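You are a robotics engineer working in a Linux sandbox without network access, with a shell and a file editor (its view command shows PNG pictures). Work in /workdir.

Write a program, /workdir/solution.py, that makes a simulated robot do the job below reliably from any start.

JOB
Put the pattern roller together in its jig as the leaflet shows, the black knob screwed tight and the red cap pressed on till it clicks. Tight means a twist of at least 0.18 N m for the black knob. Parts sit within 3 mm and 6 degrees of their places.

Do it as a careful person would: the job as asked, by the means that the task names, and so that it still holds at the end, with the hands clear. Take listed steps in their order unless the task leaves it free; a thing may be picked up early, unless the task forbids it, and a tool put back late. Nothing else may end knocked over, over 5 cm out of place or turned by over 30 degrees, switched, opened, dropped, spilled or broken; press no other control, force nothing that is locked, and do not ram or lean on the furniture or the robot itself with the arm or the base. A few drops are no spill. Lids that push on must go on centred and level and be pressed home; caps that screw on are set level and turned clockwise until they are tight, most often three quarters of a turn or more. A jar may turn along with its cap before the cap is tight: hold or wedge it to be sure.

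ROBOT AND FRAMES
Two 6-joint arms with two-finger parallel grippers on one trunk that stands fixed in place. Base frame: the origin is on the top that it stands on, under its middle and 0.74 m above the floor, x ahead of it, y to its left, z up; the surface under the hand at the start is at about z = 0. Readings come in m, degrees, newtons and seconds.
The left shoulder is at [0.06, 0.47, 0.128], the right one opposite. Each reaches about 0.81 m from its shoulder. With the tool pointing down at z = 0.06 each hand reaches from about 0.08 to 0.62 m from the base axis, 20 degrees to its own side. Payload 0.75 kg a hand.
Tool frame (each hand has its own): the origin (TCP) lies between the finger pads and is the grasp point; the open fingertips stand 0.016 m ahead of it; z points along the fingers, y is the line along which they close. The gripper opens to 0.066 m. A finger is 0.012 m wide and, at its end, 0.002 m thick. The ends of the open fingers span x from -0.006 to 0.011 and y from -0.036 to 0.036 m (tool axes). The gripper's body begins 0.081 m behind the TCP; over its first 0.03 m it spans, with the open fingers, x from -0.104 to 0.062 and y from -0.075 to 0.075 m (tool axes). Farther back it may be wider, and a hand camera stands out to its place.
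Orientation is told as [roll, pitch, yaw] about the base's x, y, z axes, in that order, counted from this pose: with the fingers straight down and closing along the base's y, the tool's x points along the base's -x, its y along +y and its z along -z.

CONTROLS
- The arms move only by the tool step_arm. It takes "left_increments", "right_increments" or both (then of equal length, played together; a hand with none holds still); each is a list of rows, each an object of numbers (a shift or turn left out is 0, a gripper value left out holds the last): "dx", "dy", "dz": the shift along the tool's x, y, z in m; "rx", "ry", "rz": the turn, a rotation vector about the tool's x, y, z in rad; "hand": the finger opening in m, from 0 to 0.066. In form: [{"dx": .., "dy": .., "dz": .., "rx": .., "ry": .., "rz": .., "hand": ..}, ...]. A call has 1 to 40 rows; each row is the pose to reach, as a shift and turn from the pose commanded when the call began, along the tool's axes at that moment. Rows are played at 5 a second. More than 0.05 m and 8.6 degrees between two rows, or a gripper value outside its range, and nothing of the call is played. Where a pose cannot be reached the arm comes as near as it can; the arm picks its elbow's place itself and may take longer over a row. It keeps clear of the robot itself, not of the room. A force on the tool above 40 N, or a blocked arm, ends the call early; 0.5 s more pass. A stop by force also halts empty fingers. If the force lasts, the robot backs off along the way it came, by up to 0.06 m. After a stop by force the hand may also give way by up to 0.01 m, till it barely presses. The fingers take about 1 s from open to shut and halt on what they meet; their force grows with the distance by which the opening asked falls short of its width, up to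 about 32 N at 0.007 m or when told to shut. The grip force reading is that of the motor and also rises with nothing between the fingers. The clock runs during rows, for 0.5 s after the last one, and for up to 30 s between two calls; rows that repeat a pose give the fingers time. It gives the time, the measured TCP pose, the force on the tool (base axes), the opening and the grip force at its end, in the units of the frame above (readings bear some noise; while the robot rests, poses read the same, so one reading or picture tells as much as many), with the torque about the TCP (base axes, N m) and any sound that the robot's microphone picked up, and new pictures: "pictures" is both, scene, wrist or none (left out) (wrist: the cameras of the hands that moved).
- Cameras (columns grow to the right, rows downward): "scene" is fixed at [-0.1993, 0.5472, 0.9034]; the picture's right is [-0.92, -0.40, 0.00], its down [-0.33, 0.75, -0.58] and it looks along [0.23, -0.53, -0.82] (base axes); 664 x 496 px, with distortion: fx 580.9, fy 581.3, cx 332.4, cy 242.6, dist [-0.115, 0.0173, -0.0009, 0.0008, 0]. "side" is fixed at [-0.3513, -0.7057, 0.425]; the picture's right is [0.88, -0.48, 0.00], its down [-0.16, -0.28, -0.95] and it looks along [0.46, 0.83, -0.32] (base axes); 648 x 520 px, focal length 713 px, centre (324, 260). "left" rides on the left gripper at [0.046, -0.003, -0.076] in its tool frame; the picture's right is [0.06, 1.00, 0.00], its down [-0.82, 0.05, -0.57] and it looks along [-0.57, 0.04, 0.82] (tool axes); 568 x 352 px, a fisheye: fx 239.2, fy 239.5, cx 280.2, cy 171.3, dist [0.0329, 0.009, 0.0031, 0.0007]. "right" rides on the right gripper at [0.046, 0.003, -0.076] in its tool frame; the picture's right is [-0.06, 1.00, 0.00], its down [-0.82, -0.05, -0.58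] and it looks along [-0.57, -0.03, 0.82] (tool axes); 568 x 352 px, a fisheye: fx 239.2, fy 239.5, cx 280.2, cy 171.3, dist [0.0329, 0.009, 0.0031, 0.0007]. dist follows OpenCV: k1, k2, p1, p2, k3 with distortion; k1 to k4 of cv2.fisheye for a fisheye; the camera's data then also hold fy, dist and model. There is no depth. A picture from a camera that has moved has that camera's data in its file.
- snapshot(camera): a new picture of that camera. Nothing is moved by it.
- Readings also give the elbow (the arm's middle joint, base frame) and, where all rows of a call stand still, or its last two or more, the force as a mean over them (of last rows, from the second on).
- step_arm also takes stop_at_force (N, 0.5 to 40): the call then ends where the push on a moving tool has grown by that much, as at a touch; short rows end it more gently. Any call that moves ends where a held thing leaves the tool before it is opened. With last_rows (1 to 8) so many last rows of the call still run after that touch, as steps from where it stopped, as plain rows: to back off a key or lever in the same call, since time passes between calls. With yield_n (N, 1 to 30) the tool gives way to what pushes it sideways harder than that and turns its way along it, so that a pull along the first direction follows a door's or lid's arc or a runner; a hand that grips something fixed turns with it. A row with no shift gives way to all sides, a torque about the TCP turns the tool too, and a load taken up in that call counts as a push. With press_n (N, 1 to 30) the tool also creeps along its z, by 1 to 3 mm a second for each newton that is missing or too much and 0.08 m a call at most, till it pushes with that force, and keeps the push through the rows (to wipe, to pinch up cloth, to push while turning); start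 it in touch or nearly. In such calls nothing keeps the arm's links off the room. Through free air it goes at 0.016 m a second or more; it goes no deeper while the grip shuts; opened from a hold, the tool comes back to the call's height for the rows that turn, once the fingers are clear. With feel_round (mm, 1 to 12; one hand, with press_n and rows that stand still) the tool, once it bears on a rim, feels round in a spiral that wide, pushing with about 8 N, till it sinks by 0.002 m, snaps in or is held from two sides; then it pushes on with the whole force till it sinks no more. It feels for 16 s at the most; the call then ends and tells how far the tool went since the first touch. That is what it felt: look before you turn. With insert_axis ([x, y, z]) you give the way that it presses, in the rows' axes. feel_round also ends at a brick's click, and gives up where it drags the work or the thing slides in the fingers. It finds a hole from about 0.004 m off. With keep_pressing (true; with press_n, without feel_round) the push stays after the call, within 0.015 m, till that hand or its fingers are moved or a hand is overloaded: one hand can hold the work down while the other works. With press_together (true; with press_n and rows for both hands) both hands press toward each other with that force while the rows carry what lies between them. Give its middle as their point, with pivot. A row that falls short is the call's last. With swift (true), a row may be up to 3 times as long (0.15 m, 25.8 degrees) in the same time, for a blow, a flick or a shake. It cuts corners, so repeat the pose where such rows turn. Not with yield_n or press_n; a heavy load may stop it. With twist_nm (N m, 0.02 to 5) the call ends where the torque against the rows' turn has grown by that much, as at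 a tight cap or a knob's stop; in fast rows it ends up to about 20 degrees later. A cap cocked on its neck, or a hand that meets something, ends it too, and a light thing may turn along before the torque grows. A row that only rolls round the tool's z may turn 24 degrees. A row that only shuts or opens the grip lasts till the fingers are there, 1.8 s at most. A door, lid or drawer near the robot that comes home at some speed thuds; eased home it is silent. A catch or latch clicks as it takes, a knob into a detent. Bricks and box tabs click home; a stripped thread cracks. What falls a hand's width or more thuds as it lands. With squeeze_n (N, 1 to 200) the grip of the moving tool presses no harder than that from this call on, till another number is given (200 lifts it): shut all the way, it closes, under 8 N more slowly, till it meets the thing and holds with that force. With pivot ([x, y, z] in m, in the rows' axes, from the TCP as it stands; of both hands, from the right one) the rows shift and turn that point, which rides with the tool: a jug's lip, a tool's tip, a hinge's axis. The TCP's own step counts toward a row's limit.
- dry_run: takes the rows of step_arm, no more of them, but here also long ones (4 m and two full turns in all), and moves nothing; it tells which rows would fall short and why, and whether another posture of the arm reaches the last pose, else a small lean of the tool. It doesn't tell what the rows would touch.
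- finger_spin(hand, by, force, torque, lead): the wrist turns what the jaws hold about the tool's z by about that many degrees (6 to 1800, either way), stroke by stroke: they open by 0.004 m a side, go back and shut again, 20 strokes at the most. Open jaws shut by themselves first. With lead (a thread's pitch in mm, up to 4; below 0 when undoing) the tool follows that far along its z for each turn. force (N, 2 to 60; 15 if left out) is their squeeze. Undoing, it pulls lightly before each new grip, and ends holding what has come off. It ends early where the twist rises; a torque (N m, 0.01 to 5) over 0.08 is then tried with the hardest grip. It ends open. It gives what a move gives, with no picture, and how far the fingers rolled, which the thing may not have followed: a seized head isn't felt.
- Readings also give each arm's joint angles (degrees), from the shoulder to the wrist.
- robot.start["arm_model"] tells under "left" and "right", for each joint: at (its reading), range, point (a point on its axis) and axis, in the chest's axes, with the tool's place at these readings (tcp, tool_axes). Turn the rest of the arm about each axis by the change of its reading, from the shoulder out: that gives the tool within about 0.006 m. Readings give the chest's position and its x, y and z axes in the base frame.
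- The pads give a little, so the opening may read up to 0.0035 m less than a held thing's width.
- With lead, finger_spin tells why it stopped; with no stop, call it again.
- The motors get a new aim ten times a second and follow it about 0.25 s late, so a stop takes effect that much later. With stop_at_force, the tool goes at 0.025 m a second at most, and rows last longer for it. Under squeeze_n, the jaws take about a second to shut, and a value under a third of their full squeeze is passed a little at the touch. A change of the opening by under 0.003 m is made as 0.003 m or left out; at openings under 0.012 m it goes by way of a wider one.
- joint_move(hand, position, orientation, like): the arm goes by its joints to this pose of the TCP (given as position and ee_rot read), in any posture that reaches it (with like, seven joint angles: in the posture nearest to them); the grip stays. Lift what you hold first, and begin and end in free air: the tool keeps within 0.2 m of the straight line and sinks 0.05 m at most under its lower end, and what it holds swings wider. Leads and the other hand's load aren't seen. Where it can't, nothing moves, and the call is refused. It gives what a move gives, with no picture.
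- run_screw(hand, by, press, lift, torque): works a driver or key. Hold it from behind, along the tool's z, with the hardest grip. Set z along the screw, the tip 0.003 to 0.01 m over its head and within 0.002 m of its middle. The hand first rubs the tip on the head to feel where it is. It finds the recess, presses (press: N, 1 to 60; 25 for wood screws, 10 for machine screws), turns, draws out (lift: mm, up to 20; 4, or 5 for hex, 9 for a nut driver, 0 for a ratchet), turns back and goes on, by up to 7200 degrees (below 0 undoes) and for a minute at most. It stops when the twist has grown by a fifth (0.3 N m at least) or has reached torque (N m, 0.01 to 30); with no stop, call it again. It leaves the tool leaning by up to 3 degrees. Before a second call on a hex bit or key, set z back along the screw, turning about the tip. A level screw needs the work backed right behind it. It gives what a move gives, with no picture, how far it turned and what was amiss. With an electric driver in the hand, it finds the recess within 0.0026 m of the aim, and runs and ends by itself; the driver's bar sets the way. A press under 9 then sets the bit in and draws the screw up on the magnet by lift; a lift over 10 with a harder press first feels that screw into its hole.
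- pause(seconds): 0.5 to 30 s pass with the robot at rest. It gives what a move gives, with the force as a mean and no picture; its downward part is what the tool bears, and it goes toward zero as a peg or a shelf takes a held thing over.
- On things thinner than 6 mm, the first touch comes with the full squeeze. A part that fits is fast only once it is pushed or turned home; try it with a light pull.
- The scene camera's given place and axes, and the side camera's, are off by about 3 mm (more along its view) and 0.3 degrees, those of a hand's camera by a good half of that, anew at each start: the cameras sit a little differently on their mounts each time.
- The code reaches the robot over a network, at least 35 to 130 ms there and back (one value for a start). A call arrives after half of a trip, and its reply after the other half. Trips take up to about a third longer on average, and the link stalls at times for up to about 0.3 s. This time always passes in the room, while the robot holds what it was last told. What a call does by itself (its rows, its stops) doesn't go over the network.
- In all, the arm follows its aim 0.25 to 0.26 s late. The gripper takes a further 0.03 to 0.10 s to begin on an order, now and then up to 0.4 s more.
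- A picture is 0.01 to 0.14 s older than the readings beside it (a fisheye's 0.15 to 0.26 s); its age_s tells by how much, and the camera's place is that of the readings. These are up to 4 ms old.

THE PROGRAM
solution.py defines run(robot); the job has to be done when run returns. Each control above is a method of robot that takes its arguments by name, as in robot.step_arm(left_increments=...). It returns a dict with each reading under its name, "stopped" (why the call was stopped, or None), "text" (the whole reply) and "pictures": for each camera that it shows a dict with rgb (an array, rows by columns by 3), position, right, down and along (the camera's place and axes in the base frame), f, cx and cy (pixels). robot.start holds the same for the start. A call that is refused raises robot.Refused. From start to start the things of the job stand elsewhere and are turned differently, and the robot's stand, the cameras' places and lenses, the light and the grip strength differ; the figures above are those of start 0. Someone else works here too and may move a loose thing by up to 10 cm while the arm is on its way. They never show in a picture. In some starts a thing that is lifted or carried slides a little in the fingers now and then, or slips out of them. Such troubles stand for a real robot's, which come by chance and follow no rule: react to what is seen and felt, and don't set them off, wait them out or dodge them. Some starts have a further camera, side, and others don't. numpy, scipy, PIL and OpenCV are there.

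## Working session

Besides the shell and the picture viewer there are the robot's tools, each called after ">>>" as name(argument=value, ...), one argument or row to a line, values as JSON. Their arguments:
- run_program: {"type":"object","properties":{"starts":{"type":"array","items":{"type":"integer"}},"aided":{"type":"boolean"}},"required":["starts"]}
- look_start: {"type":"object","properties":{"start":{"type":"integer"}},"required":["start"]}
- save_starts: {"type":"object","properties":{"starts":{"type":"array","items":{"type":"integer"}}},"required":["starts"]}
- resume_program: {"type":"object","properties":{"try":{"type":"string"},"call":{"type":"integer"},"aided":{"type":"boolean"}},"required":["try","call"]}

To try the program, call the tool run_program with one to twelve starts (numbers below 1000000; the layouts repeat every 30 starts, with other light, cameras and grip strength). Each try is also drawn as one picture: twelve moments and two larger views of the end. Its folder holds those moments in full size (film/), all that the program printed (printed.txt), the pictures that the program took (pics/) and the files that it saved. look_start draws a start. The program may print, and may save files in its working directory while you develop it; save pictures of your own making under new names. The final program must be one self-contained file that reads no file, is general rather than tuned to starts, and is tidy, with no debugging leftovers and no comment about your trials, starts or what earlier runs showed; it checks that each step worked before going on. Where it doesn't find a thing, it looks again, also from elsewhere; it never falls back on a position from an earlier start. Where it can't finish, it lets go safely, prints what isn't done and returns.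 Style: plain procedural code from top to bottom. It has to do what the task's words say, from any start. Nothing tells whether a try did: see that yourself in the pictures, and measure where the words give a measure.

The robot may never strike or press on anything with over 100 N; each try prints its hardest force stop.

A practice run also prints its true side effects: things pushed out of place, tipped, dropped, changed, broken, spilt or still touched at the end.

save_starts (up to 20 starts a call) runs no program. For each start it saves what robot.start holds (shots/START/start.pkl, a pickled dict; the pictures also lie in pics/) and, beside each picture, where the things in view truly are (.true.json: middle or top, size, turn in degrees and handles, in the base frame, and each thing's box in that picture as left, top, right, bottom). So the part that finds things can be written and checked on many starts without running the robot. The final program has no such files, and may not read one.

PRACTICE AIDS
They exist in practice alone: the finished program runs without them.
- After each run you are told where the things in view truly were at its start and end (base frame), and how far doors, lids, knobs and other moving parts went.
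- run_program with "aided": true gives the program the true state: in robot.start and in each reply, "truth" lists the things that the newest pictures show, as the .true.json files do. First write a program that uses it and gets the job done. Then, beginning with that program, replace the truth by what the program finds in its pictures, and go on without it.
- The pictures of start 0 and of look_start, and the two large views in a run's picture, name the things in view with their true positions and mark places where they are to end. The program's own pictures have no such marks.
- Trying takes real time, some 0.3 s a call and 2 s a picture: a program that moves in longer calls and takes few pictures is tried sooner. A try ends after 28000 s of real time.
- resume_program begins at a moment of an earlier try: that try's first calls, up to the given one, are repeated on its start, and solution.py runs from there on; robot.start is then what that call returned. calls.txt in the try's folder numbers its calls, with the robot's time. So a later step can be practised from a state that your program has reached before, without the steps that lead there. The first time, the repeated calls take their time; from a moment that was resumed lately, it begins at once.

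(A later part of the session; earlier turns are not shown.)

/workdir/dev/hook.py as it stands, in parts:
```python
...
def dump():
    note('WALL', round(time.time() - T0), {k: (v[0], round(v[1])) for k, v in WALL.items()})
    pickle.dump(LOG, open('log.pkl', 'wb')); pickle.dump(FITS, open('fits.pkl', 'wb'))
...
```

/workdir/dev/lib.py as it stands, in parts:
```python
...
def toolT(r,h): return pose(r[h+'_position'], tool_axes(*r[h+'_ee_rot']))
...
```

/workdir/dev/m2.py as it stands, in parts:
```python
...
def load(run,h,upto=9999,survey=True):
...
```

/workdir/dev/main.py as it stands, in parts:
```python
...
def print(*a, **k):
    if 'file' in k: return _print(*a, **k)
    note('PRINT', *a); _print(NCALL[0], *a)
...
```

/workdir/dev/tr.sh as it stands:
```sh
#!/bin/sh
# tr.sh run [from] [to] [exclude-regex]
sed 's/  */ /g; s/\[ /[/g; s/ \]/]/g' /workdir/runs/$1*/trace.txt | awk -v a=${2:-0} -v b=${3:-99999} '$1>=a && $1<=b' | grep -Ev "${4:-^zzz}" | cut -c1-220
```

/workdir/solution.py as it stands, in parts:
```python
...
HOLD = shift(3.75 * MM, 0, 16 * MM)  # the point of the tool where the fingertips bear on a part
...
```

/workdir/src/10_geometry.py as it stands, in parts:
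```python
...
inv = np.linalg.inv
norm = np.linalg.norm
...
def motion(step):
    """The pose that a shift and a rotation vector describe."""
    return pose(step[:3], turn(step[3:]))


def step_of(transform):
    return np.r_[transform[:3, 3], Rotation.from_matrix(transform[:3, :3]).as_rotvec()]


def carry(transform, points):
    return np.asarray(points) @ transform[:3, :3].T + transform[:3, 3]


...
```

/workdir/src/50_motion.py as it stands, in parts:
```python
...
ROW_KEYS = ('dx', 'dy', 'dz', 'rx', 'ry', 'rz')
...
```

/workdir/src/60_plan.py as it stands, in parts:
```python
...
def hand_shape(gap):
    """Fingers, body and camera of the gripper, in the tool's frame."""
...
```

```bash
cd /workdir; sh dev/tr.sh 023_start34 262 300 'mv r c'| cut -c1-200; sh dev/tr.sh 023_start38 100 116 'mv l c'| cut -c1-260;  grep -h PLACED runs/023_start3[2458]/trace.txt | sed 's/  */ /g' | sort -k3,4 | cut -c1-100
```

```text
264 mv r F [141.3 46.6 173.4] miss [1.9 0.6 2.6] 0.7 F [0.2, -0.7, -3.2] 
264 jig True 0.70/106 [141.6 28.7 -0.6 0.1 0.1 -0.8]
264 PLACED ink roller True 0.90/139 [0.7 18.5 30.7 0.5 -0.2 -0.]
264 CHECKPOINT t=522.8 wall=1057
264 STEP side plate
265 mv r F [110. -180. 180.] miss [-0.9 -1.3 1.8] 0.1 F [1.0, 4.6, 0.3] 
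265 survey [('red cap', [82, -182, 9], 0.96), ('knob', [60, -259, 8], 0.84), ('side plate', [10, -202, 16], 0.67), ('side plate', [-2, -241, 16], 0.57)]
266 mv r F [120. -200. 180.] miss [-0.3 0.6 1.6] 0.4 F [0.5, 3.9, 1.8] 
266 survey [('red cap', [83, -182, 8], 0.97), ('knob', [60, -259, 8], 0.88), ('side plate', [11, -202, 17], 0.76)]
267 dry every row is in reach
267 plan {'pitch': 0.0, 'swing': -16.18, 'gap': 0.048, 'yaw': 0.0}
268 mv r F [12.1 -198.6 84.4] miss [-0.1 -0.2 -2.3] 0.5 F [0.4, 0.5, 2.3] 
268 part True 0.99/174 [8. -202.2 12.6 0. 0.2 -16.5]
269 mv r F [9.1 -198.6 48.6] miss [0.2 0.6 0.5] 0.4 F [0.9, 0.4, 2.2] 
269 part True 1.00/166 [8. -202.9 14. -0.1 0.2 -16.5]
270 mv r F [9. -199.7 41.8] miss [0.6 0.7 0.7] 0.1 F [1.3, 0.7, 2.8] 
271 mv r F [9. -199.7 29.8] miss [-0.5 0.4 0.3] 0.4 F [0.6, 0.5, 2.9] 
272 mv r F [9. -199.7 27.8] miss [0.1 -0.2 -0.4] 0.1 F [-0.2, -0.9, 2.7] 
274 mv r F [9.1 -199.8 62.3] miss [0. 2.6 1.7] 0.2 F [-0.5, -0.1, -5.0] 
274 load True ['0.96/138', '0.96/138'] [-0.3 -0.2 -4.6] up [-0. 0.] yaw -89.9 gap 0.0351
275 mv r F [142.1 30. 156.3] miss [0.1 -0.6 -3.1] 0.3 F [-0.7, -9.5, -3.7] foot [0.1 -0.7 142. -0.3 -0. -0.1]
275 load True ['0.98/141', '0.98/141'] [-0.3 -0.1 -4.6] up [-0.3 -0.2] yaw -90.0 gap 0.0351
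275 jig False 1.00/20 [141.7 26.7 -0. 0.1 0.2 -1.1]
276 mv r F [140. -80. 230.] miss [0.7 -0.9 -2.6] 0.7 F [1.7, 8.3, 1.6] foot [0.7 -111.9 216.7 -6. -0.2 1.1]
277 mv r F [180. -170. 230.] miss [-1.2 -0.8 1.1] 0.5 F [0.8, 5.7, 0.6] 
278 mv r F [200. -20. 230.] miss [0.2 0.5 1.] 0.3 F [-2.0, -10.7, -5.5] 
279 mv r F [120. -220. 230.] miss [0.8 -0.3 1.7] 0.6 F [1.9, 3.7, 2.4] 
279 PRINT side plate: the jig is not to be found
280 mv r F [142.1 29.9 156.4] miss [-1.5 0.1 -2.4] 0.7 F [-1.0, -10.1, -3.7] foot [-1.4 -0.1 142.7 -0.7 -0.1 -0.]
280 load True ['0.95/138', '0.95/137'] [-0.1 -0.1 -4.6] up [-0.4 -0.3] yaw -90.1 gap 0.0351
280 jig True 1.00/32 [141.7 26.8 -0. 0.1 0.2 -1.2]
281 mv r F [142. 30.1 139.4] miss [0.7 0.3 -0.8] 0.4 F [0.1, 4.7, 0.8] foot [0.7 0.2 127.2 -0.4 0. 0.2]
281 load True ['0.97/139', '0.97/140'] [-0.2 -0.1 -4.6] up [-0.4 -0.4] yaw -90.1 gap 0.0351
281 jig True 1.00/32 [141.5 26.8 -0. 0.1 0.2 -1.2]
282 mv r F [141.9 30.2 132.9] miss [0.1 0. -2.9] 0.3 F [1.5, 6.0, 1.1] foot [0.1 -0. 118.6 -0.3 0.1 0.1]
283 mv r F [141.9 30.2 132.9] miss [0.1 0.4 -2.1] 0.3 F [0.1, -1.2, -3.6] foot [0.1 0.3 119.4 -0.3 0.2 0.1]
284 mv r F [141.9 30.2 132.9] miss [-0.6 0.2 -2.6] 0.3 F [1.6, 9.1, 0.4] foot [-0.6 0.1 118.9 -0.3 0.1 0.2]
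285 mv r F [141.9 30.2 132.9] miss [1. -0.8 -2.9] 0.6 F [0.3, 3.9, -1.8] foot [1. -0.9 118.6 -0.5 -0. -0.3]
286 mv r F [141.9 30.2 132.9] miss [1. 1.7 -0.7] 0.5 F [0.3, 5.6, -1.2] foot [1. 1.9 120.8 0.5 0. -0.]
287 mv r F [141.9 30.2 132.9] miss [-0.4 0.3 1.8] 0.1 F [0.1, -4.1, -3.5] foot [-0.4 0.3 123.3 0. -0.1 0.1]
294 mv r F [142.5 29.5 173.] miss [1.2 -0.7 -1.6] 0.4 F [-1.8, -7.4, -2.8] 
294 jig True 0.60/81 [142.1 25. -0. 0.1 0.2 -1.2]
294 PLACED side plate True 0.99/136 [0.2 0.9 102.2 -1. -0. -0.3]
294 CHECKPOINT t=592.3 wall=1177
294 STEP red cap
295 mv r F [110. -180. 180.] miss [-0.2 -0.3 2.7] 0.7 F [1.7, 5.2, 1.0] 
295 survey [('red cap', [83, -185, 8], 1.0), ('knob', [60, -262, 7], 0.83)]
296 dry every row is in reach
296 plan {'pitch': -10.0, 'swing': 0.0, 'gap': 0.029, 'yaw': 0.022}
297 mv r F [83.5 -184.3 84.7] miss [-1.8 -0.8 -0.1] 0.5 F [0.6, 0.5, 2.7] 
297 part True 0.97/58 [82. -185.7 6.1 0.1 0.1 0.]
298 mv r F [82. -184.8 51.4] miss [1.3 0.5 0.7] 0.4 F [0.5, 0.0, 2.0] 
298 part True 0.98/59 [81.6 -186. 7.2 0.2 0.2 0.]
299 mv r F [81.7 -185. 43.3] miss [0.3 0.4 0.2] 0.5 F [-0.4, 0.6, 3.1] 
300 mv r F [81.7 -185. 31.1] miss [0.2 0.7 -0.3] 0.3 F [0.3, 0.8, 2.6] 
105 mv l F [120.9 82.7 172.9] miss [-0.3 -0.2 -2.] 0.4 F [0.3, 0.1, -3.8] 
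105 jig True 0.84/293 [120.2 29.1 0.1 -0. 0.1 -0.8]
105 PLACED blue ring True 0.95/54 [1. 56.8 39.1 0.3 0.2 0.5]
105 CHECKPOINT t=211.0 wall=366
105 STEP orange ring
106 mv l F [110. 260. 180.] miss [-0.1 -0.4 2.] 0.6 F [1.1, -4.6, 0.6] 
106 survey [('orange ring', [53, 298, 7], 0.95), ('red ring', [52, 212, 7], 0.89), ('collar', [78, 358, 7], 0.82), ('teal ring', [149, 297, 6], 0.8)]
107 dry every row is in reach
107 plan {'pitch': 0.0, 'swing': 11.957, 'gap': 0.063, 'yaw': 0.0}
108 mv l F [53.9 294.2 81.7] miss [0.5 1.3 -0.1] 0.2 F [0.6, 0.7, 0.9] 
108 part False 0.05/7 [53.1 297.8 6.7 -0.1 -0.2 11.9]
108 PRINT orange ring: it is not where it was seen
110 mv l F [54.3 295.5 161.] miss [-0.4 1.5 1.] 0.5 F [0.6, -0.8, -2.8] 
111 mv l F [110. 260. 180.] miss [0.7 -1.8 -1.9] 0.5 F [-1.4, 3.8, -2.0] 
111 survey [('teal ring', [149, 297, 6], 0.89), ('red ring', [52, 212, 6], 0.87), ('collar', [78, 358, 7], 0.87), ('orange ring', [97, 263, 6], 0.78)]
112 dry every row is in reach
112 plan {'pitch': 0.0, 'swing': 1.333, 'gap': 0.063, 'yaw': 0.0}
113 mv l F [97.1 259.8 81.] miss [-0.8 -1.2 -0.2] 0.2 F [-0.1, -0.4, 2.0] 
113 part True 0.93/121 [96.8 264. 7. -0.1 -0.1 12.2]
114 mv l F [96.6 260.3 51.] miss [-0.2 0.4 0.8] 0.3 F [-0.6, 0.3, 2.3] 
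114 part True 0.88/111 [96.9 264.3 7.4 -0.1 -0.1 11.3]
115 mv l F [96.7 260.3 42.] miss [0.1 -0.9 -0.3] 0.4 F [0.1, -1.5, 2.0] 
116 mv l F [96.7 260.3 29.3] miss [1. -0.4 1.3] 0.3 F [0.5, -1.1, 2.0] 
101 PLACED blue ring True 0.96/52 [ 0.2 56.6 40.8 0.4 0.2 0. ]
105 PLACED blue ring True 0.88/51 [ 0.3 57.5 39.3 -0.2 0.1 -0.4]
105 PLACED blue ring True 0.95/54 [ 1. 56.8 39.1 0.3 0.2 0.5]
99 PLACED blue ring True 0.96/53 [ 0.8 56.7 40.7 0.3 0.6 -4.5]
203 PLACED collar True 0.97/95 [ 0.1 57.6 97.4 -0.1 -0.5 0. ]
208 PLACED collar True 0.88/85 [ 0.5 57.6 98.4 -0.5 -0.2 0. ]
209 PLACED collar True 0.90/88 [-0.1 57.4 96.9 -0.3 -0.4 0. ]
218 PLACED collar True 0.95/93 [ 0.3 57.8 97.5 -0.4 -0.5 -0. ]
37 PLACED collar True 0.95/81 [-0.4 57.4 37.9 0.3 -0.2 0. ]
37 PLACED collar True 0.98/84 [-0.4 57.2 36.1 0.3 0. -0. ]
37 PLACED collar True 0.99/85 [-0.2 57.3 37.4 0.7 0.2 0. ]
43 PLACED collar True 0.95/81 [-0. 57.3 38.6 0.2 0.2 0. ]
72 PLACED core True 0.77/62 [ 0.7 57.3 39.1 -0. -0.3 1.5]
74 PLACED core True 0.84/80 [-0.3 56.6 40. 0.3 -0.1 0. ]
79 PLACED core True 0.78/63 [-0.4 57.1 38.9 -0. 0.1 0.7]
79 PLACED core True 0.78/69 [-0.4 57.2 40. -0.2 0. -0.6]
234 PLACED grip True 0.83/116 [ 0.5 -57.3 30.1 0.1 0.1 0. ]
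240 PLACED grip True 0.87/124 [ -0.3 -57.1 30.8 0. -0.2 0. ]
245 PLACED grip True 0.87/118 [ 0.2 -57.4 30.4 -0.2 -0.3 -0. ]
253 PLACED grip True 0.93/125 [ 0.2 -56.9 30.3 -0.1 -0.4 0. ]
264 PLACED ink roller True 0.90/139 [ 0.7 18.5 30.7 0.5 -0.2 -0. ]
277 PLACED ink roller True 0.92/144 [-0.1 18.4 30.4 0.2 -0.5 -0. ]
283 PLACED ink roller True 0.88/139 [-0.1 18.4 31. 0.4 -0.7 -0. ]
289 PLACED ink roller True 0.90/147 [-0.2 16.9 30.6 0.5 -0.3 0. ]
358 PLACED knob True 0.74/93 [ 0.2 -57.7 115.7 -0.1 -0.7 0. ]
360 PLACED knob True 0.79/100 [ 0.1 -58. 115.1 -0.3 -0.9 -0. ]
369 PLACED knob True 0.77/97 [ 0.2 -58.5 114.2 0.2 -1. -0. ]
380 PLACED knob True 0.75/94 [ 0.3 -57.4 115.5 -0.1 -0.4 0. ]
123 PLACED orange ring True 0.98/59 [ 0.2 56.7 54.4 0.5 0.2 0. ]
128 PLACED orange ring True 0.80/48 [-0.1 57.3 54.5 0.3 0.3 0. ]
133 PLACED orange ring True 0.95/58 [-0.6 57.3 53.2 0.2 -0.1 -0.4]
134 PLACED orange ring True 0.93/65 [ 0.7 57.3 54. 0.6 -0. -0. ]
328 PLACED red cap True 0.97/58 [ 0.2 56.5 111. 0.5 -0.1 0. ]
330 PLACED red cap True 0.88/53 [ 0. 56.4 110.6 0.4 -0.3 0. ]
333 PLACED red cap True 0.97/58 [ -0.1 56.8 110.8 0.4 -0.3 -0. ]
350 PLACED red cap True 0.88/53 [ 0.1 57.1 110.1 0.4 -0.5 0. ]
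168 PLACED red ring True 0.98/62 [ 0.1 56.6 80.8 0.1 0.5 -0.1]
172 PLACED red ring True 0.94/59 [-0.1 56.6 80.6 0.2 0.1 -1.8]
174 PLACED red ring True 0.92/55 [ 0.4 57.2 79.8 0.3 0.2 -0. ]
184 PLACED red ring True 0.97/58 [ 0.3 57.2 80.6 0.2 0.2 0. ]
294 PLACED side plate True 0.99/136 [ 0.2 0.9 102.2 -1. -0. -0.3]
302 PLACED side plate True 1.00/147 [ 0.1 1.5 101.7 -0.5 -0.1 0.1]
304 PLACED side plate True 1.00/132 [ -0.2 0.9 101.8 -0.7 0. -0. ]
311 PLACED side plate True 0.97/133 [ -0.7 -0.1 102.1 -0.5 -0.1 0.2]
146 PLACED teal ring True 0.97/58 [-0.3 56.5 67.3 0.6 -0.2 -0. ]
152 PLACED teal ring True 0.88/53 [-0.5 57.5 66.1 0.3 -0.2 -0. ]
153 PLACED teal ring True 0.90/54 [-0.6 56.8 66.9 0.2 -0.2 -0. ]
157 PLACED teal ring True 0.93/65 [-0.2 57.7 66.3 0.4 -0. 0.5]
```

```bash
cd /workdir; cat > dev/d1.py <<'P'
exec(open('/workdir/dev/lib.py').read())
import re
from collections import Counter
D=[]; why=Counter()
for d in sorted(glob.glob('/workdir/runs/*/log.pkl')):
    L=pickle.load(open(d,'rb')); last=None
    for n,kw,r in L:
        if 'left_position' in r and n!='dry_run': last=r
        if n!='dry_run' or last is None: continue
        k=[k for k in kw if k.endswith('increments')][0]; h=k.split('_')[0]; t=r['text']
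        m=re.search(r'fall short: row ([\d, ]+) \(row \d+: ([^;]*)',t); bad=[int(x) for x in m.group(1).split(',')] if m else []
        if m: why[m.group(2)]+=1
        if m and 'body' not in m.group(2): continue
        T=toolT(last,h)
        for i,row in enumerate(kw[k],1):
            if bad and i>bad[0]: break
            D.append((h,T@motion([row.get(x,0) for x in ROW_KEYS]),i in bad,d.split('/')[-2]))
print(why,len(D),sum(x[2] for x in D)); pickle.dump(D,open('/workdir/dev/dry.pkl','wb'))
hand=hand_shape(.04); P=hand.edges[:,:3]
seen=set()
for h,T,b,run in D:
    if not b: continue
    base=np.array([.06,.47 if h=='left' else -.47]); tip=carry(T,HOLD[:3,3]); e=Rotation.from_matrix(T[:3,:3]@np.diag([-1,1,-1])).as_euler('xyz',degrees=True); w=carry(T,P); rr=norm(w[:,:2]-base,axis=1); k=rr.argmin()
    key=(h,round(tip[0]*100),round(tip[1]*100),round(e[1]/5),round(e[2]/10))
    if key in seen: continue
    seen.add(key); print(run[:3],h,np.round(tip*1000),'pitch %.0f yaw %.0f'%(e[1],e[2]),'r %.0f'%(norm(tip[:2]-base)*1000),'nearest %.0f at z %.0f'%(rr[k]*1000,w[k,2]*1000),np.round(P[k]*1000))
P
python dev/d1.py | head -70
```

```text
Counter({"the arm would meet the robot's body": 1724}) 13153 1724
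009 left [124. 352.   9.] pitch -2 yaw -116 r 134 nearest 38 at z 145 [  62.  -75. -120.]
009 left [124. 352.   9.] pitch -1 yaw -101 r 134 nearest 43 at z 145 [  62.  -75. -120.]
009 left [124. 352.   9.] pitch -1 yaw -86 r 134 nearest 63 at z 146 [  62.  -75. -120.]
009 left [124. 352.   9.] pitch -1 yaw -56 r 134 nearest 67 at z 125 [  70.    0. -100.]
009 left [124. 352.   9.] pitch -0 yaw -41 r 134 nearest 63 at z 109 [ 70.  23. -84.]
009 left [122. 354.   8.] pitch 8 yaw -116 r 131 nearest 51 at z 153 [  62.  -75. -120.]
009 left [121. 356.   7.] pitch 19 yaw -116 r 129 nearest 71 at z 156 [  62.  -75. -120.]
009 left [ 71. 358.   9.] pitch -2 yaw -116 r 113 nearest 36 at z 146 [  62.  -75. -120.]
009 left [ 71. 358.   9.] pitch -1 yaw -101 r 113 nearest 42 at z 108 [ 70. -23. -84.]
009 left [ 71. 358.   9.] pitch -1 yaw -86 r 113 nearest 46 at z 124 [  70.    0. -100.]
009 left [ 71. 358.   9.] pitch -0 yaw -71 r 113 nearest 43 at z 108 [ 70.  23. -84.]
009 left [ 72. 357.   9.] pitch 0 yaw -56 r 113 nearest 43 at z 109 [ 70.  23. -84.]
009 left [ 72. 357.   9.] pitch 1 yaw -41 r 113 nearest 27 at z 144 [  62.   75. -120.]
009 left [ 70. 360.   8.] pitch 9 yaw -116 r 111 nearest 58 at z 118 [ 70. -23. -84.]
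009 left [ 71. 359.   9.] pitch 9 yaw -101 r 111 nearest 58 at z 118 [ 70. -23. -84.]
009 left [ 71. 358.   9.] pitch 9 yaw -86 r 112 nearest 61 at z 102 [ 70.   0. -68.]
009 left [ 71. 358.   9.] pitch 10 yaw -72 r 113 nearest 61 at z 118 [ 70.  23. -84.]
009 left [ 72. 357.   9.] pitch 10 yaw -57 r 114 nearest 59 at z 119 [ 70.  23. -84.]
009 left [ 72. 356.   9.] pitch 10 yaw -41 r 114 nearest 51 at z 152 [  62.   75. -120.]
009 left [ 70. 361.   8.] pitch 19 yaw -117 r 109 nearest 72 at z 124 [ 70. -23. -84.]
009 left [ 70. 360.   8.] pitch 19 yaw -102 r 110 nearest 76 at z 125 [ 70. -23. -84.]
009 left [ 71. 357.   9.] pitch 20 yaw -57 r 114 nearest 77 at z 125 [ 70.  23. -84.]
009 left [ 72. 356.   9.] pitch 20 yaw -42 r 115 nearest 76 at z 156 [  62.   75. -120.]
009 left [ 70. 362.   8.] pitch 24 yaw -117 r 108 nearest 81 at z 126 [ 70. -23. -84.]
009 left [ 70. 361.   8.] pitch 24 yaw -102 r 110 nearest 85 at z 112 [ 70.   0. -68.]
009 left [ 71. 357.   9.] pitch 25 yaw -57 r 114 nearest 87 at z 127 [ 70.  23. -84.]
009 left [ 72. 356.   9.] pitch 25 yaw -42 r 115 nearest 85 at z 128 [ 70.  23. -84.]
009 left [ 70. 363.   7.] pitch 29 yaw -117 r 108 nearest 89 at z 127 [ 70. -23. -84.]
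009 left [ 70. 361.   8.] pitch 29 yaw -102 r 109 nearest 93 at z 113 [ 70.   0. -68.]
009 left [ 72. 356.   9.] pitch 30 yaw -41 r 115 nearest 94 at z 129 [ 70.  23. -84.]
009 left [ 70. 363.   7.] pitch 34 yaw -117 r 107 nearest 94 at z 10 [  9. -21.  16.]
009 left [ 69. 362.   8.] pitch 34 yaw -102 r 109 nearest 100 at z 11 [  9. -21.  16.]
009 left [ 70. 364.   7.] pitch 39 yaw -117 r 106 nearest 94 at z 11 [  9. -21.  16.]
012 left [125. 356.  14.] pitch -2 yaw -86 r 131 nearest 56 at z 149 [  62.  -75. -120.]
012 left [125. 356.  14.] pitch -3 yaw -101 r 131 nearest 36 at z 148 [  62.  -75. -120.]
013 left [123. 355.  16.] pitch -2 yaw -71 r 131 nearest 61 at z 115 [ 70. -23. -84.]
013 left [124. 354.  41.] pitch -12 yaw -86 r 132 nearest 37 at z 164 [  62.  -75. -120.]
013 left [122. 355.  64.] pitch -2 yaw -116 r 130 nearest 34 at z 198 [  62.  -75. -120.]
013 left [124. 354.  57.] pitch -12 yaw -101 r 133 nearest 19 at z 179 [  62.  -75. -120.]
013 left [124. 355.  33.] pitch -12 yaw -71 r 132 nearest 45 at z 118 [ 70. -23. -84.]
013 left [126. 354.  50.] pitch -19 yaw -86 r 133 nearest 24 at z 161 [  62.  -75. -120.]
013 left [122. 355.  72.] pitch -2 yaw -132 r 130 nearest 50 at z 206 [  62.  -75. -120.]
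013 left [125. 354.  65.] pitch -12 yaw -116 r 133 nearest 36 at z 186 [  62.  -75. -120.]
013 left [123. 355.  48.] pitch -11 yaw -56 r 131 nearest 40 at z 210 [  62.    0. -160.]
013 left [127. 354.  58.] pitch -19 yaw -101 r 134 nearest 14 at z 168 [  62.  -75. -120.]
013 left [125. 354.  42.] pitch -19 yaw -71 r 133 nearest 35 at z 189 [  62.    0. -160.]
013 left [129. 354.  59.] pitch -26 yaw -86 r 134 nearest 14 at z 156 [  62.  -75. -120.]
013 left [ 71. 361.  79.] pitch -11 yaw -86 r 109 nearest 22 at z 240 [  62.    0. -160.]
013 left [ 72. 361.  80.] pitch -12 yaw -101 r 110 nearest 24 at z 165 [ 70. -23. -84.]
013 left [ 71. 362.  79.] pitch -10 yaw -71 r 108 nearest 22 at z 241 [  62.    0. -160.]
013 left [ 72. 361.  80.] pitch -19 yaw -86 r 110 nearest 14 at z 228 [  62.    0. -160.]
013 left [ 70. 362.  79.] pitch 16 yaw -87 r 109 nearest 68 at z 178 [ 70.   0. -68.]
013 left [ 71. 362.  79.] pitch -3 yaw -132 r 108 nearest 12 at z 214 [  62.  -75. -120.]
013 left [ 73. 360.  80.] pitch -12 yaw -117 r 111 nearest 13 at z 202 [  62.  -75. -120.]
013 left [ 70. 364.  86.] pitch -9 yaw -56 r 107 nearest 25 at z 173 [ 70.  23. -84.]
013 left [ 74. 359.  81.] pitch -19 yaw -102 r 112 nearest 19 at z 154 [ 70. -23. -84.]
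013 left [ 70. 364.  79.] pitch -17 yaw -71 r 107 nearest 13 at z 153 [ 70.  23. -84.]
013 left [ 70. 363.  87.] pitch 16 yaw -102 r 107 nearest 67 at z 202 [ 70. -23. -84.]
013 left [ 71. 361.  80.] pitch 16 yaw -72 r 110 nearest 71 at z 179 [ 70.   0. -68.]
013 left [ 70. 362.  80.] pitch 23 yaw -87 r 109 nearest 81 at z 183 [ 70.   0. -68.]
013 left [ 71. 362.  79.] pitch -3 yaw -147 r 108 nearest 26 at z 213 [  62.  -75. -120.]
013 left [ 71. 361.  79.] pitch 2 yaw -27 r 109 nearest 13 at z 214 [  62.   75. -120.]
013 left [ 70. 362.  81.] pitch 29 yaw -87 r 108 nearest 92 at z 186 [ 70.   0. -68.]
013 left [ 73. 360.  80.] pitch -13 yaw -132 r 111 nearest 16 at z 201 [  62.  -75. -120.]
013 left [ 70. 364.  86.] pitch -8 yaw -41 r 106 nearest 9 at z 209 [  62.   75. -120.]
013 left [ 70. 364.  78.] pitch 8 yaw -132 r 106 nearest 34 at z 223 [  62.  -75. -120.]
013 left [ 76. 359.  81.] pitch -19 yaw -117 r 112 nearest 12 at z 191 [  62.  -75. -120.]
013 left [ 69. 366.  85.] pitch -15 yaw -56 r 104 nearest 21 at z 163 [ 70.  23. -84.]
013 left [ 69. 364.  79.] pitch 15 yaw -117 r 106 nearest 64 at z 193 [ 70. -23. -84.]Traceback (most recent call last):
  File "/workdir/dev/d1.py", line 26, in <module>
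    seen.add(key); print(run[:3],h,np.round(tip*1000),'pitch %.0f yaw %.0f'%(e[1],e[2]),'r %.0f'%(norm(tip[:2]-base)*1000),'nearest %.0f at z %.0f'%(rr[k]*1000,w[k,2]*1000),np.round(P[k]*1000))
                   ~~~~~^^^^^^^^^^^^^^^^^^^^^^^^^^^^^^^^^^^^^^^^^^^^^^^^^^^^^^^^^^^^^^^^^^^^^^^^^^^^^^^^^^^^^^^^^^^^^^^^^^^^^^^^^^^^^^^^^^^^^^^^^^^^^^^^^^^^^^^^^^^^^^^^^^^^^^^^^^^^^^^^^^^^^^^^^
BrokenPipeError: [Errno 32] Broken pipe
```

```bash
cd /workdir; cat > dev/d2.py <<'P'
exec(open('/workdir/dev/lib.py').read())
D=pickle.load(open('/workdir/dev/dry.pkl','rb')); hand=hand_shape(.04)
ax=np.c_[np.zeros((26,2)),np.arange(26)*.01]
D=[d for d in D if norm(d[1][:2,3]-(.06,.47 if d[0]=='left' else -.47))<.2]
seen={}
for h,T,b,run in D: seen[(h,b,*np.round(step_of(T)*[300,300,200,30,30,30]))]=(h,T,b,run)
D=list(seen.values()); B=np.array([d[2] for d in D]); print(len(D),B.sum())
C=[]
for h,T,b,run in D:
    local=carry(inv(T),ax+(.06,.47 if h=='left' else -.47,0))
    C.append(np.min([(local@p[:,:3].T-p[:,3]).max(1) for p in hand.planes],0))
C=np.array(C)*1000
for z in range(0,26,2): print(z*10,'pass min',np.percentile(C[~B,z],[0,1,5]).round(),'fail',np.percentile(C[B,z],[5,50,95,100]).round())
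env=C[~B].min(0)
for m in (0,3,6): print(m,'caught',((C[B]<env+m).any(1)).mean(),'lost',((C[~B]<env+m).any(1)).mean())
for R in (50,55,60,65,70):
  for H in (10,13,16,19,25): print(R,H*10,'caught %.2f lost %.3f'%((C[B,:H+1].min(1)<R).mean(),(C[~B,:H+1].min(1)<R).mean()),end=' | ')
  print()
for d,c in zip(D,C):
    if d[2] and d[3].endswith('33') and np.random.rand()<.1:
        T=d[1]; e=Rotation.from_matrix(T[:3,:3]@np.diag([-1,1,-1])).as_euler('xyz',degrees=True); print(np.round(carry(T,HOLD[:3,3])*1000),e.round(),c.min().round(),c.argmin()*10)
P
python dev/d2.py
```

```text
7055 1014
0 pass min [73. 90. 99.] fail [ 84. 107. 166. 190.]
20 pass min [68. 83. 90.] fail [ 74.  97. 149. 174.]
40 pass min [56. 73. 81.] fail [ 62.  88. 133. 158.]
60 pass min [44. 65. 72.] fail [ 47.  80. 119. 143.]
80 pass min [39. 57. 65.] fail [ 41.  72. 111. 127.]
100 pass min [32. 45. 56.] fail [ 38.  64. 102. 115.]
120 pass min [19. 35. 44.] fail [ 29.  58.  97. 110.]
140 pass min [11. 22. 36.] fail [ 21.  49.  92. 104.]
160 pass min [ 3. 13. 24.] fail [ 11.  42.  84. 105.]
180 pass min [-7.  3. 15.] fail [  5.  39.  80. 117.]
200 pass min [-15.  -4.   7.] fail [  1.  38.  84. 128.]
220 pass min [-24. -14.   2.] fail [ -4.  34.  90. 139.]
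240 pass min [-29. -16.  -1.] fail [ -1.  35.  97. 150.]
0 caught 0.08777120315581854 lost 0.0
3 caught 0.1242603550295858 lost 0.010594272471445124
6 caught 0.1755424063116371 lost 0.02002979639132594
50 100 caught 0.21 lost 0.023 | 50 130 caught 0.43 lost 0.136 | 50 160 caught 0.62 lost 0.361 | 50 190 caught 0.70 lost 0.586 | 50 250 caught 0.82 lost 0.730 | 
55 100 caught 0.27 lost 0.045 | 55 130 caught 0.53 lost 0.194 | 55 160 caught 0.66 lost 0.443 | 55 190 caught 0.74 lost 0.657 | 55 250 caught 0.85 lost 0.770 | 
60 100 caught 0.37 lost 0.082 | 60 130 caught 0.60 lost 0.295 | 60 160 caught 0.73 lost 0.549 | 60 190 caught 0.84 lost 0.722 | 60 250 caught 0.91 lost 0.812 | 
65 100 caught 0.52 lost 0.163 | 65 130 caught 0.67 lost 0.419 | 65 160 caught 0.80 lost 0.660 | 65 190 caught 0.91 lost 0.799 | 65 250 caught 0.95 lost 0.870 | 
70 100 caught 0.61 lost 0.281 | 70 130 caught 0.74 lost 0.563 | 70 160 caught 0.85 lost 0.765 | 70 190 caught 0.94 lost 0.870 | 70 250 caught 0.98 lost 0.923 | 
[112. 339.  43.] [   2.   -9. -107.] 24.0 220
[112. 340.  52.] [   1.  -15. -108.] 9.0 210
[116. 336.  39.] [   2.   -9. -108.] 24.0 220
[111. 330.  48.] [   1.    1. -138.] 59.0 250
[111. 331.  58.] [   1.   -9. -123.] 38.0 250
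[114. 338.  48.] [   2.  -15. -108.] 11.0 210
[112. 339.  52.] [   1.   -8. -122.] 36.0 250
[113. 340.  42.] [   1.   -8. -107.] 25.0 220
[114. 338.  47.] [   1.   -8. -108.] 25.0 230
[110. 341.  51.] [   1.  -15. -108.] 10.0 210
[112. 336.   7.] [   0.    2. -124.] 42.0 220
[114. 337.   8.] [  -0.    2. -139.] 61.0 50
[110. 341.  50.] [   1.   -7. -108.] 25.0 230
[107. 342.  -1.] [  -0.   -7. -109.] 24.0 180
[110. 340.   6.] [   1.   -7. -109.] 24.0 190
[112. 339.   7.] [  -1.    3. -139.] 58.0 50
[106. 337.   4.] [   0.   -8. -110.] 26.0 190
[106. 337.   4.] [  -1.   -8. -124.] 39.0 60
[109. 336.   7.] [  -1.   12. -125.] 43.0 90
[111. 341.   8.] [  -0.    3. -124.] 40.0 70
[111. 341.   8.] [  -1.    3. -139.] 57.0 60
[106. 342.   3.] [  -0.  -14. -109.] 11.0 150
```

```bash
cd /workdir; for s in 32 34 35 38; do echo "== $s"; grep -E ' roll |snap' runs/023_start$s/trace.txt | awk '{printf "%s:%s:%s:%s  ", $1,$3,$4,$5}'; echo; done; for s in 32 34 35 38; do grep CHECKP runs/023_start$s/trace.txt | awk '{printf "%s %s %s | ",$1,$3,$4}'; echo; done
```

```text
== 32
328:step_arm:None:['heard:  367:90:False:0.1  374:20:False:0.09  377:159:False:0.08  380:159:False:0.1  383:160:False:0.09  386:159:False:0.07  389:159:False:0.07  392:159:False:0.09  395:159:False:0.11  398:159:False:0.1  401:159:False:0.07  404:159:False:0.07  407:159:False:0.07  410:160:False:0.1  413:160:False:0.12  416:159:True:-0.25  417:4:False:0.32  418:4:False:0.32  419:4:False:0.42  420:4:False:0.32  421:4:False:0.27  422:4:False:0.21  423:4:False:-0.01  424:4:False:0.35  425:4:False:0.46  
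== 34
348:step_arm:None:['heard:  378:90:False:0.14  388:20:False:0.1  391:159:False:0.12  394:159:False:0.1  397:159:False:0.1  400:159:False:0.09  403:160:False:0.13  406:159:False:0.13  409:159:False:0.07  412:159:False:0.09  415:159:False:0.1  418:159:False:0.18  421:159:False:0.1  424:159:False:0.09  427:159:False:0.16  430:159:True:-0.3  431:4:False:0.36  
== 35
326:step_arm:None:['heard:  356:90:False:0.06  362:20:False:0.08  365:159:False:0.1  368:159:False:0.11  371:159:False:0.13  374:159:False:0.11  377:159:False:0.08  380:160:False:0.05  383:159:False:0.11  386:159:False:0.08  389:159:False:0.05  392:159:False:0.11  395:159:False:0.08  398:160:False:0.11  401:159:False:0.11  404:159:True:-0.23  405:4:False:0.32  406:4:False:0.37  407:4:False:0.35  
== 38
331:step_arm:None:['heard:  358:90:False:0.13  365:20:False:0.06  368:159:False:0.06  371:159:False:0.11  374:159:False:0.08  377:159:False:0.08  380:159:False:0.1  383:159:False:0.05  386:159:False:0.08  389:159:False:0.11  392:159:False:0.08  395:159:False:0.08  398:159:False:0.09  401:159:False:0.11  404:159:False:0.07  407:159:True:-0.2  408:4:False:0.18  409:4:False:0.2  410:4:False:0.28  411:4:False:0.29  412:4:False:0.33  413:4:False:0.37  
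37 t=81.6 wall=100 | 79 t=164.3 wall=267 | 105 t=217.2 wall=387 | 128 t=264.4 wall=492 | 152 t=310.9 wall=582 | 174 t=355.2 wall=639 | 208 t=424.5 wall=768 | 240 t=493.6 wall=957 | 289 t=573.4 wall=1126 | 311 t=620.2 wall=1201 | 345 t=677.6 wall=1308 | 430 t=870.0 wall=1781 | 
37 t=80.2 wall=95 | 72 t=151.4 wall=244 | 101 t=205.4 wall=371 | 123 t=252.0 wall=476 | 146 t=295.9 wall=567 | 168 t=339.1 wall=632 | 203 t=406.7 wall=747 | 234 t=471.0 wall=916 | 264 t=522.8 wall=1057 | 294 t=592.3 wall=1177 | 360 t=687.3 wall=1370 | 436 t=868.1 wall=1865 | 
37 t=78.5 wall=94 | 74 t=153.8 wall=247 | 99 t=203.5 wall=362 | 133 t=262.3 wall=500 | 153 t=301.8 wall=579 | 172 t=340.4 wall=633 | 209 t=408.2 wall=747 | 245 t=469.8 wall=928 | 277 t=524.0 wall=1065 | 302 t=569.2 wall=1134 | 338 t=624.9 wall=1238 | 412 t=786.4 wall=1612 | 
43 t=86.6 wall=105 | 79 t=159.9 wall=254 | 105 t=211.0 wall=366 | 134 t=271.2 wall=501 | 157 t=314.7 wall=594 | 184 t=362.0 wall=652 | 218 t=427.2 wall=764 | 253 t=496.5 wall=957 | 283 t=549.3 wall=1077 | 304 t=591.3 wall=1144 | 342 t=651.0 wall=1254 | 418 t=821.5 wall=1682 | 
```

```bash
cd /workdir && wc -l src/*.py && cat src/00_head.py src/10_geometry.py
```

```text
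   44 src/00_head.py
   77 src/10_geometry.py
   96 src/20_shapes.py
   74 src/25_things.py
  181 src/30_vision.py
  210 src/40_belief.py
  209 src/50_motion.py
   99 src/60_plan.py
   68 src/70_find.py
  192 src/80_work.py
   62 src/85_fasten.py
   95 src/90_run.py
 1407 total
"""Puts the pattern roller together in its jig, with both arms and their hand cameras."""
from types import SimpleNamespace

import cv2
import numpy as np
from scipy.linalg import block_diag
from scipy.spatial.transform import Rotation

MM = 0.001
DEG = np.pi / 180

# Measures of the roller in mm, in the jig's frame. A pin is its place along the frame and the height of its tip.
AXLE, INK_PIN, POST = (57, 119), (17, 109), (-58, 117)
FRAME_TOP = 31
CORE_TOP = 95

# The leaflet: part, arm, place along the frame, height where it meets its pin, height of its seat,
# and how high above its foot the fingertips take it.
LEAFLET = [
    ('collar', 'left', AXLE[0], AXLE[1], FRAME_TOP, 2.3),
    ('core', 'right', AXLE[0], AXLE[1], 39, 35),
    ('blue ring', 'left', AXLE[0], CORE_TOP, 39, 3.3),
    ('orange ring', 'left', AXLE[0], CORE_TOP, 53, 3.3),
    ('teal ring', 'left', AXLE[0], CORE_TOP, 67, 3.3),
    ('red ring', 'left', AXLE[0], CORE_TOP, 81, 3.3),
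    ('collar', 'left', AXLE[0], AXLE[1], CORE_TOP, 2.3),
    ('grip', 'right', POST[0], POST[1], FRAME_TOP, 48),
    ('ink roller', 'right', INK_PIN[0], INK_PIN[1], FRAME_TOP, 46),
    ('side plate', 'right', 0, AXLE[1], 103, -4),
    ('red cap', 'right', AXLE[0], AXLE[1], 109, 4),
    ('knob', 'right', POST[0], POST[1], 115, 4.5),
]

# Heights in m: what a loose part may stand on, and where the foot of a carried part travels.
TABLE, BOARD, BATTENS, JIG_TOP = 0.0, 0.008, 0.016, 0.030
TRAVEL = 0.145

TIGHT = 0.24  # N m: the twist that the knob gets, well over the 0.18 that is asked


class Setback(Exception):
    """A step did not go as it should."""


# ---------------------------------------------------------------- poses and arm kinematics

inv = np.linalg.inv
norm = np.linalg.norm


def turn(vector):
    return cv2.Rodrigues(np.asarray(vector, float))[0]


def pose(position=(0, 0, 0), rotation=np.eye(3)):
    result = np.eye(4)
    result[:3, :3], result[:3, 3] = rotation, position
    return result


def shift(x=0.0, y=0.0, z=0.0, yaw=0.0):
    return pose((x, y, z), turn((0, 0, yaw)))


def motion(step):
    """The pose that a shift and a rotation vector describe."""
    return pose(step[:3], turn(step[3:]))


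def step_of(transform):
    return np.r_[transform[:3, 3], Rotation.from_matrix(transform[:3, :3]).as_rotvec()]


def carry(transform, points):
    return np.asarray(points) @ transform[:3, :3].T + transform[:3, 3]


def yaw_of(transform):
    return np.arctan2(transform[1, 0], transform[0, 0])


def upright(transform):
    return shift(*transform[:3, 3], yaw_of(transform))


def wrap(angle, period=2 * np.pi):
    return (angle + period / 2) % period - period / 2


def spread(*sigmas):
    """Covariance of a pose from three deviations in mm and three in degrees."""
    return np.diag(np.square(np.array(sigmas, float) * [MM, MM, MM, DEG, DEG, DEG]))


def tool_axes(roll, pitch, yaw):
    return Rotation.from_euler('xyz', (roll, pitch, yaw), degrees=True).as_matrix() @ np.diag([-1.0, 1.0, -1.0])


def forward(arm, joints):
    """The tool's pose at these joint angles, and its Jacobian."""
    chain, axes, points = np.eye(4), [], []
    for axis, point, angle in zip(arm.axes, arm.points, joints - arm.zero):
        axes.append(chain[:3, :3] @ axis)
        points.append(carry(chain, point))
        rotation = turn(axis * angle)
        chain = chain @ pose(point - rotation @ point, rotation)
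    tool = chain @ arm.tool_at_zero
    return tool, np.vstack([np.cross(axes, tool[:3, 3] - points).T, np.transpose(axes)])


def inverse(arm, target, joints):
    for _ in range(30):
        tool, jacobian = forward(arm, joints)
        error = step_of(pose(target[:3, 3] - tool[:3, 3], target[:3, :3] @ tool[:3, :3].T))
        if norm(error) < 1e-6:
            break
        change = np.linalg.solve(jacobian.T @ jacobian + 1e-6 * np.eye(6), jacobian.T @ error)
        joints = joints + change * min(1, 0.3 / norm(change))
    return joints
```

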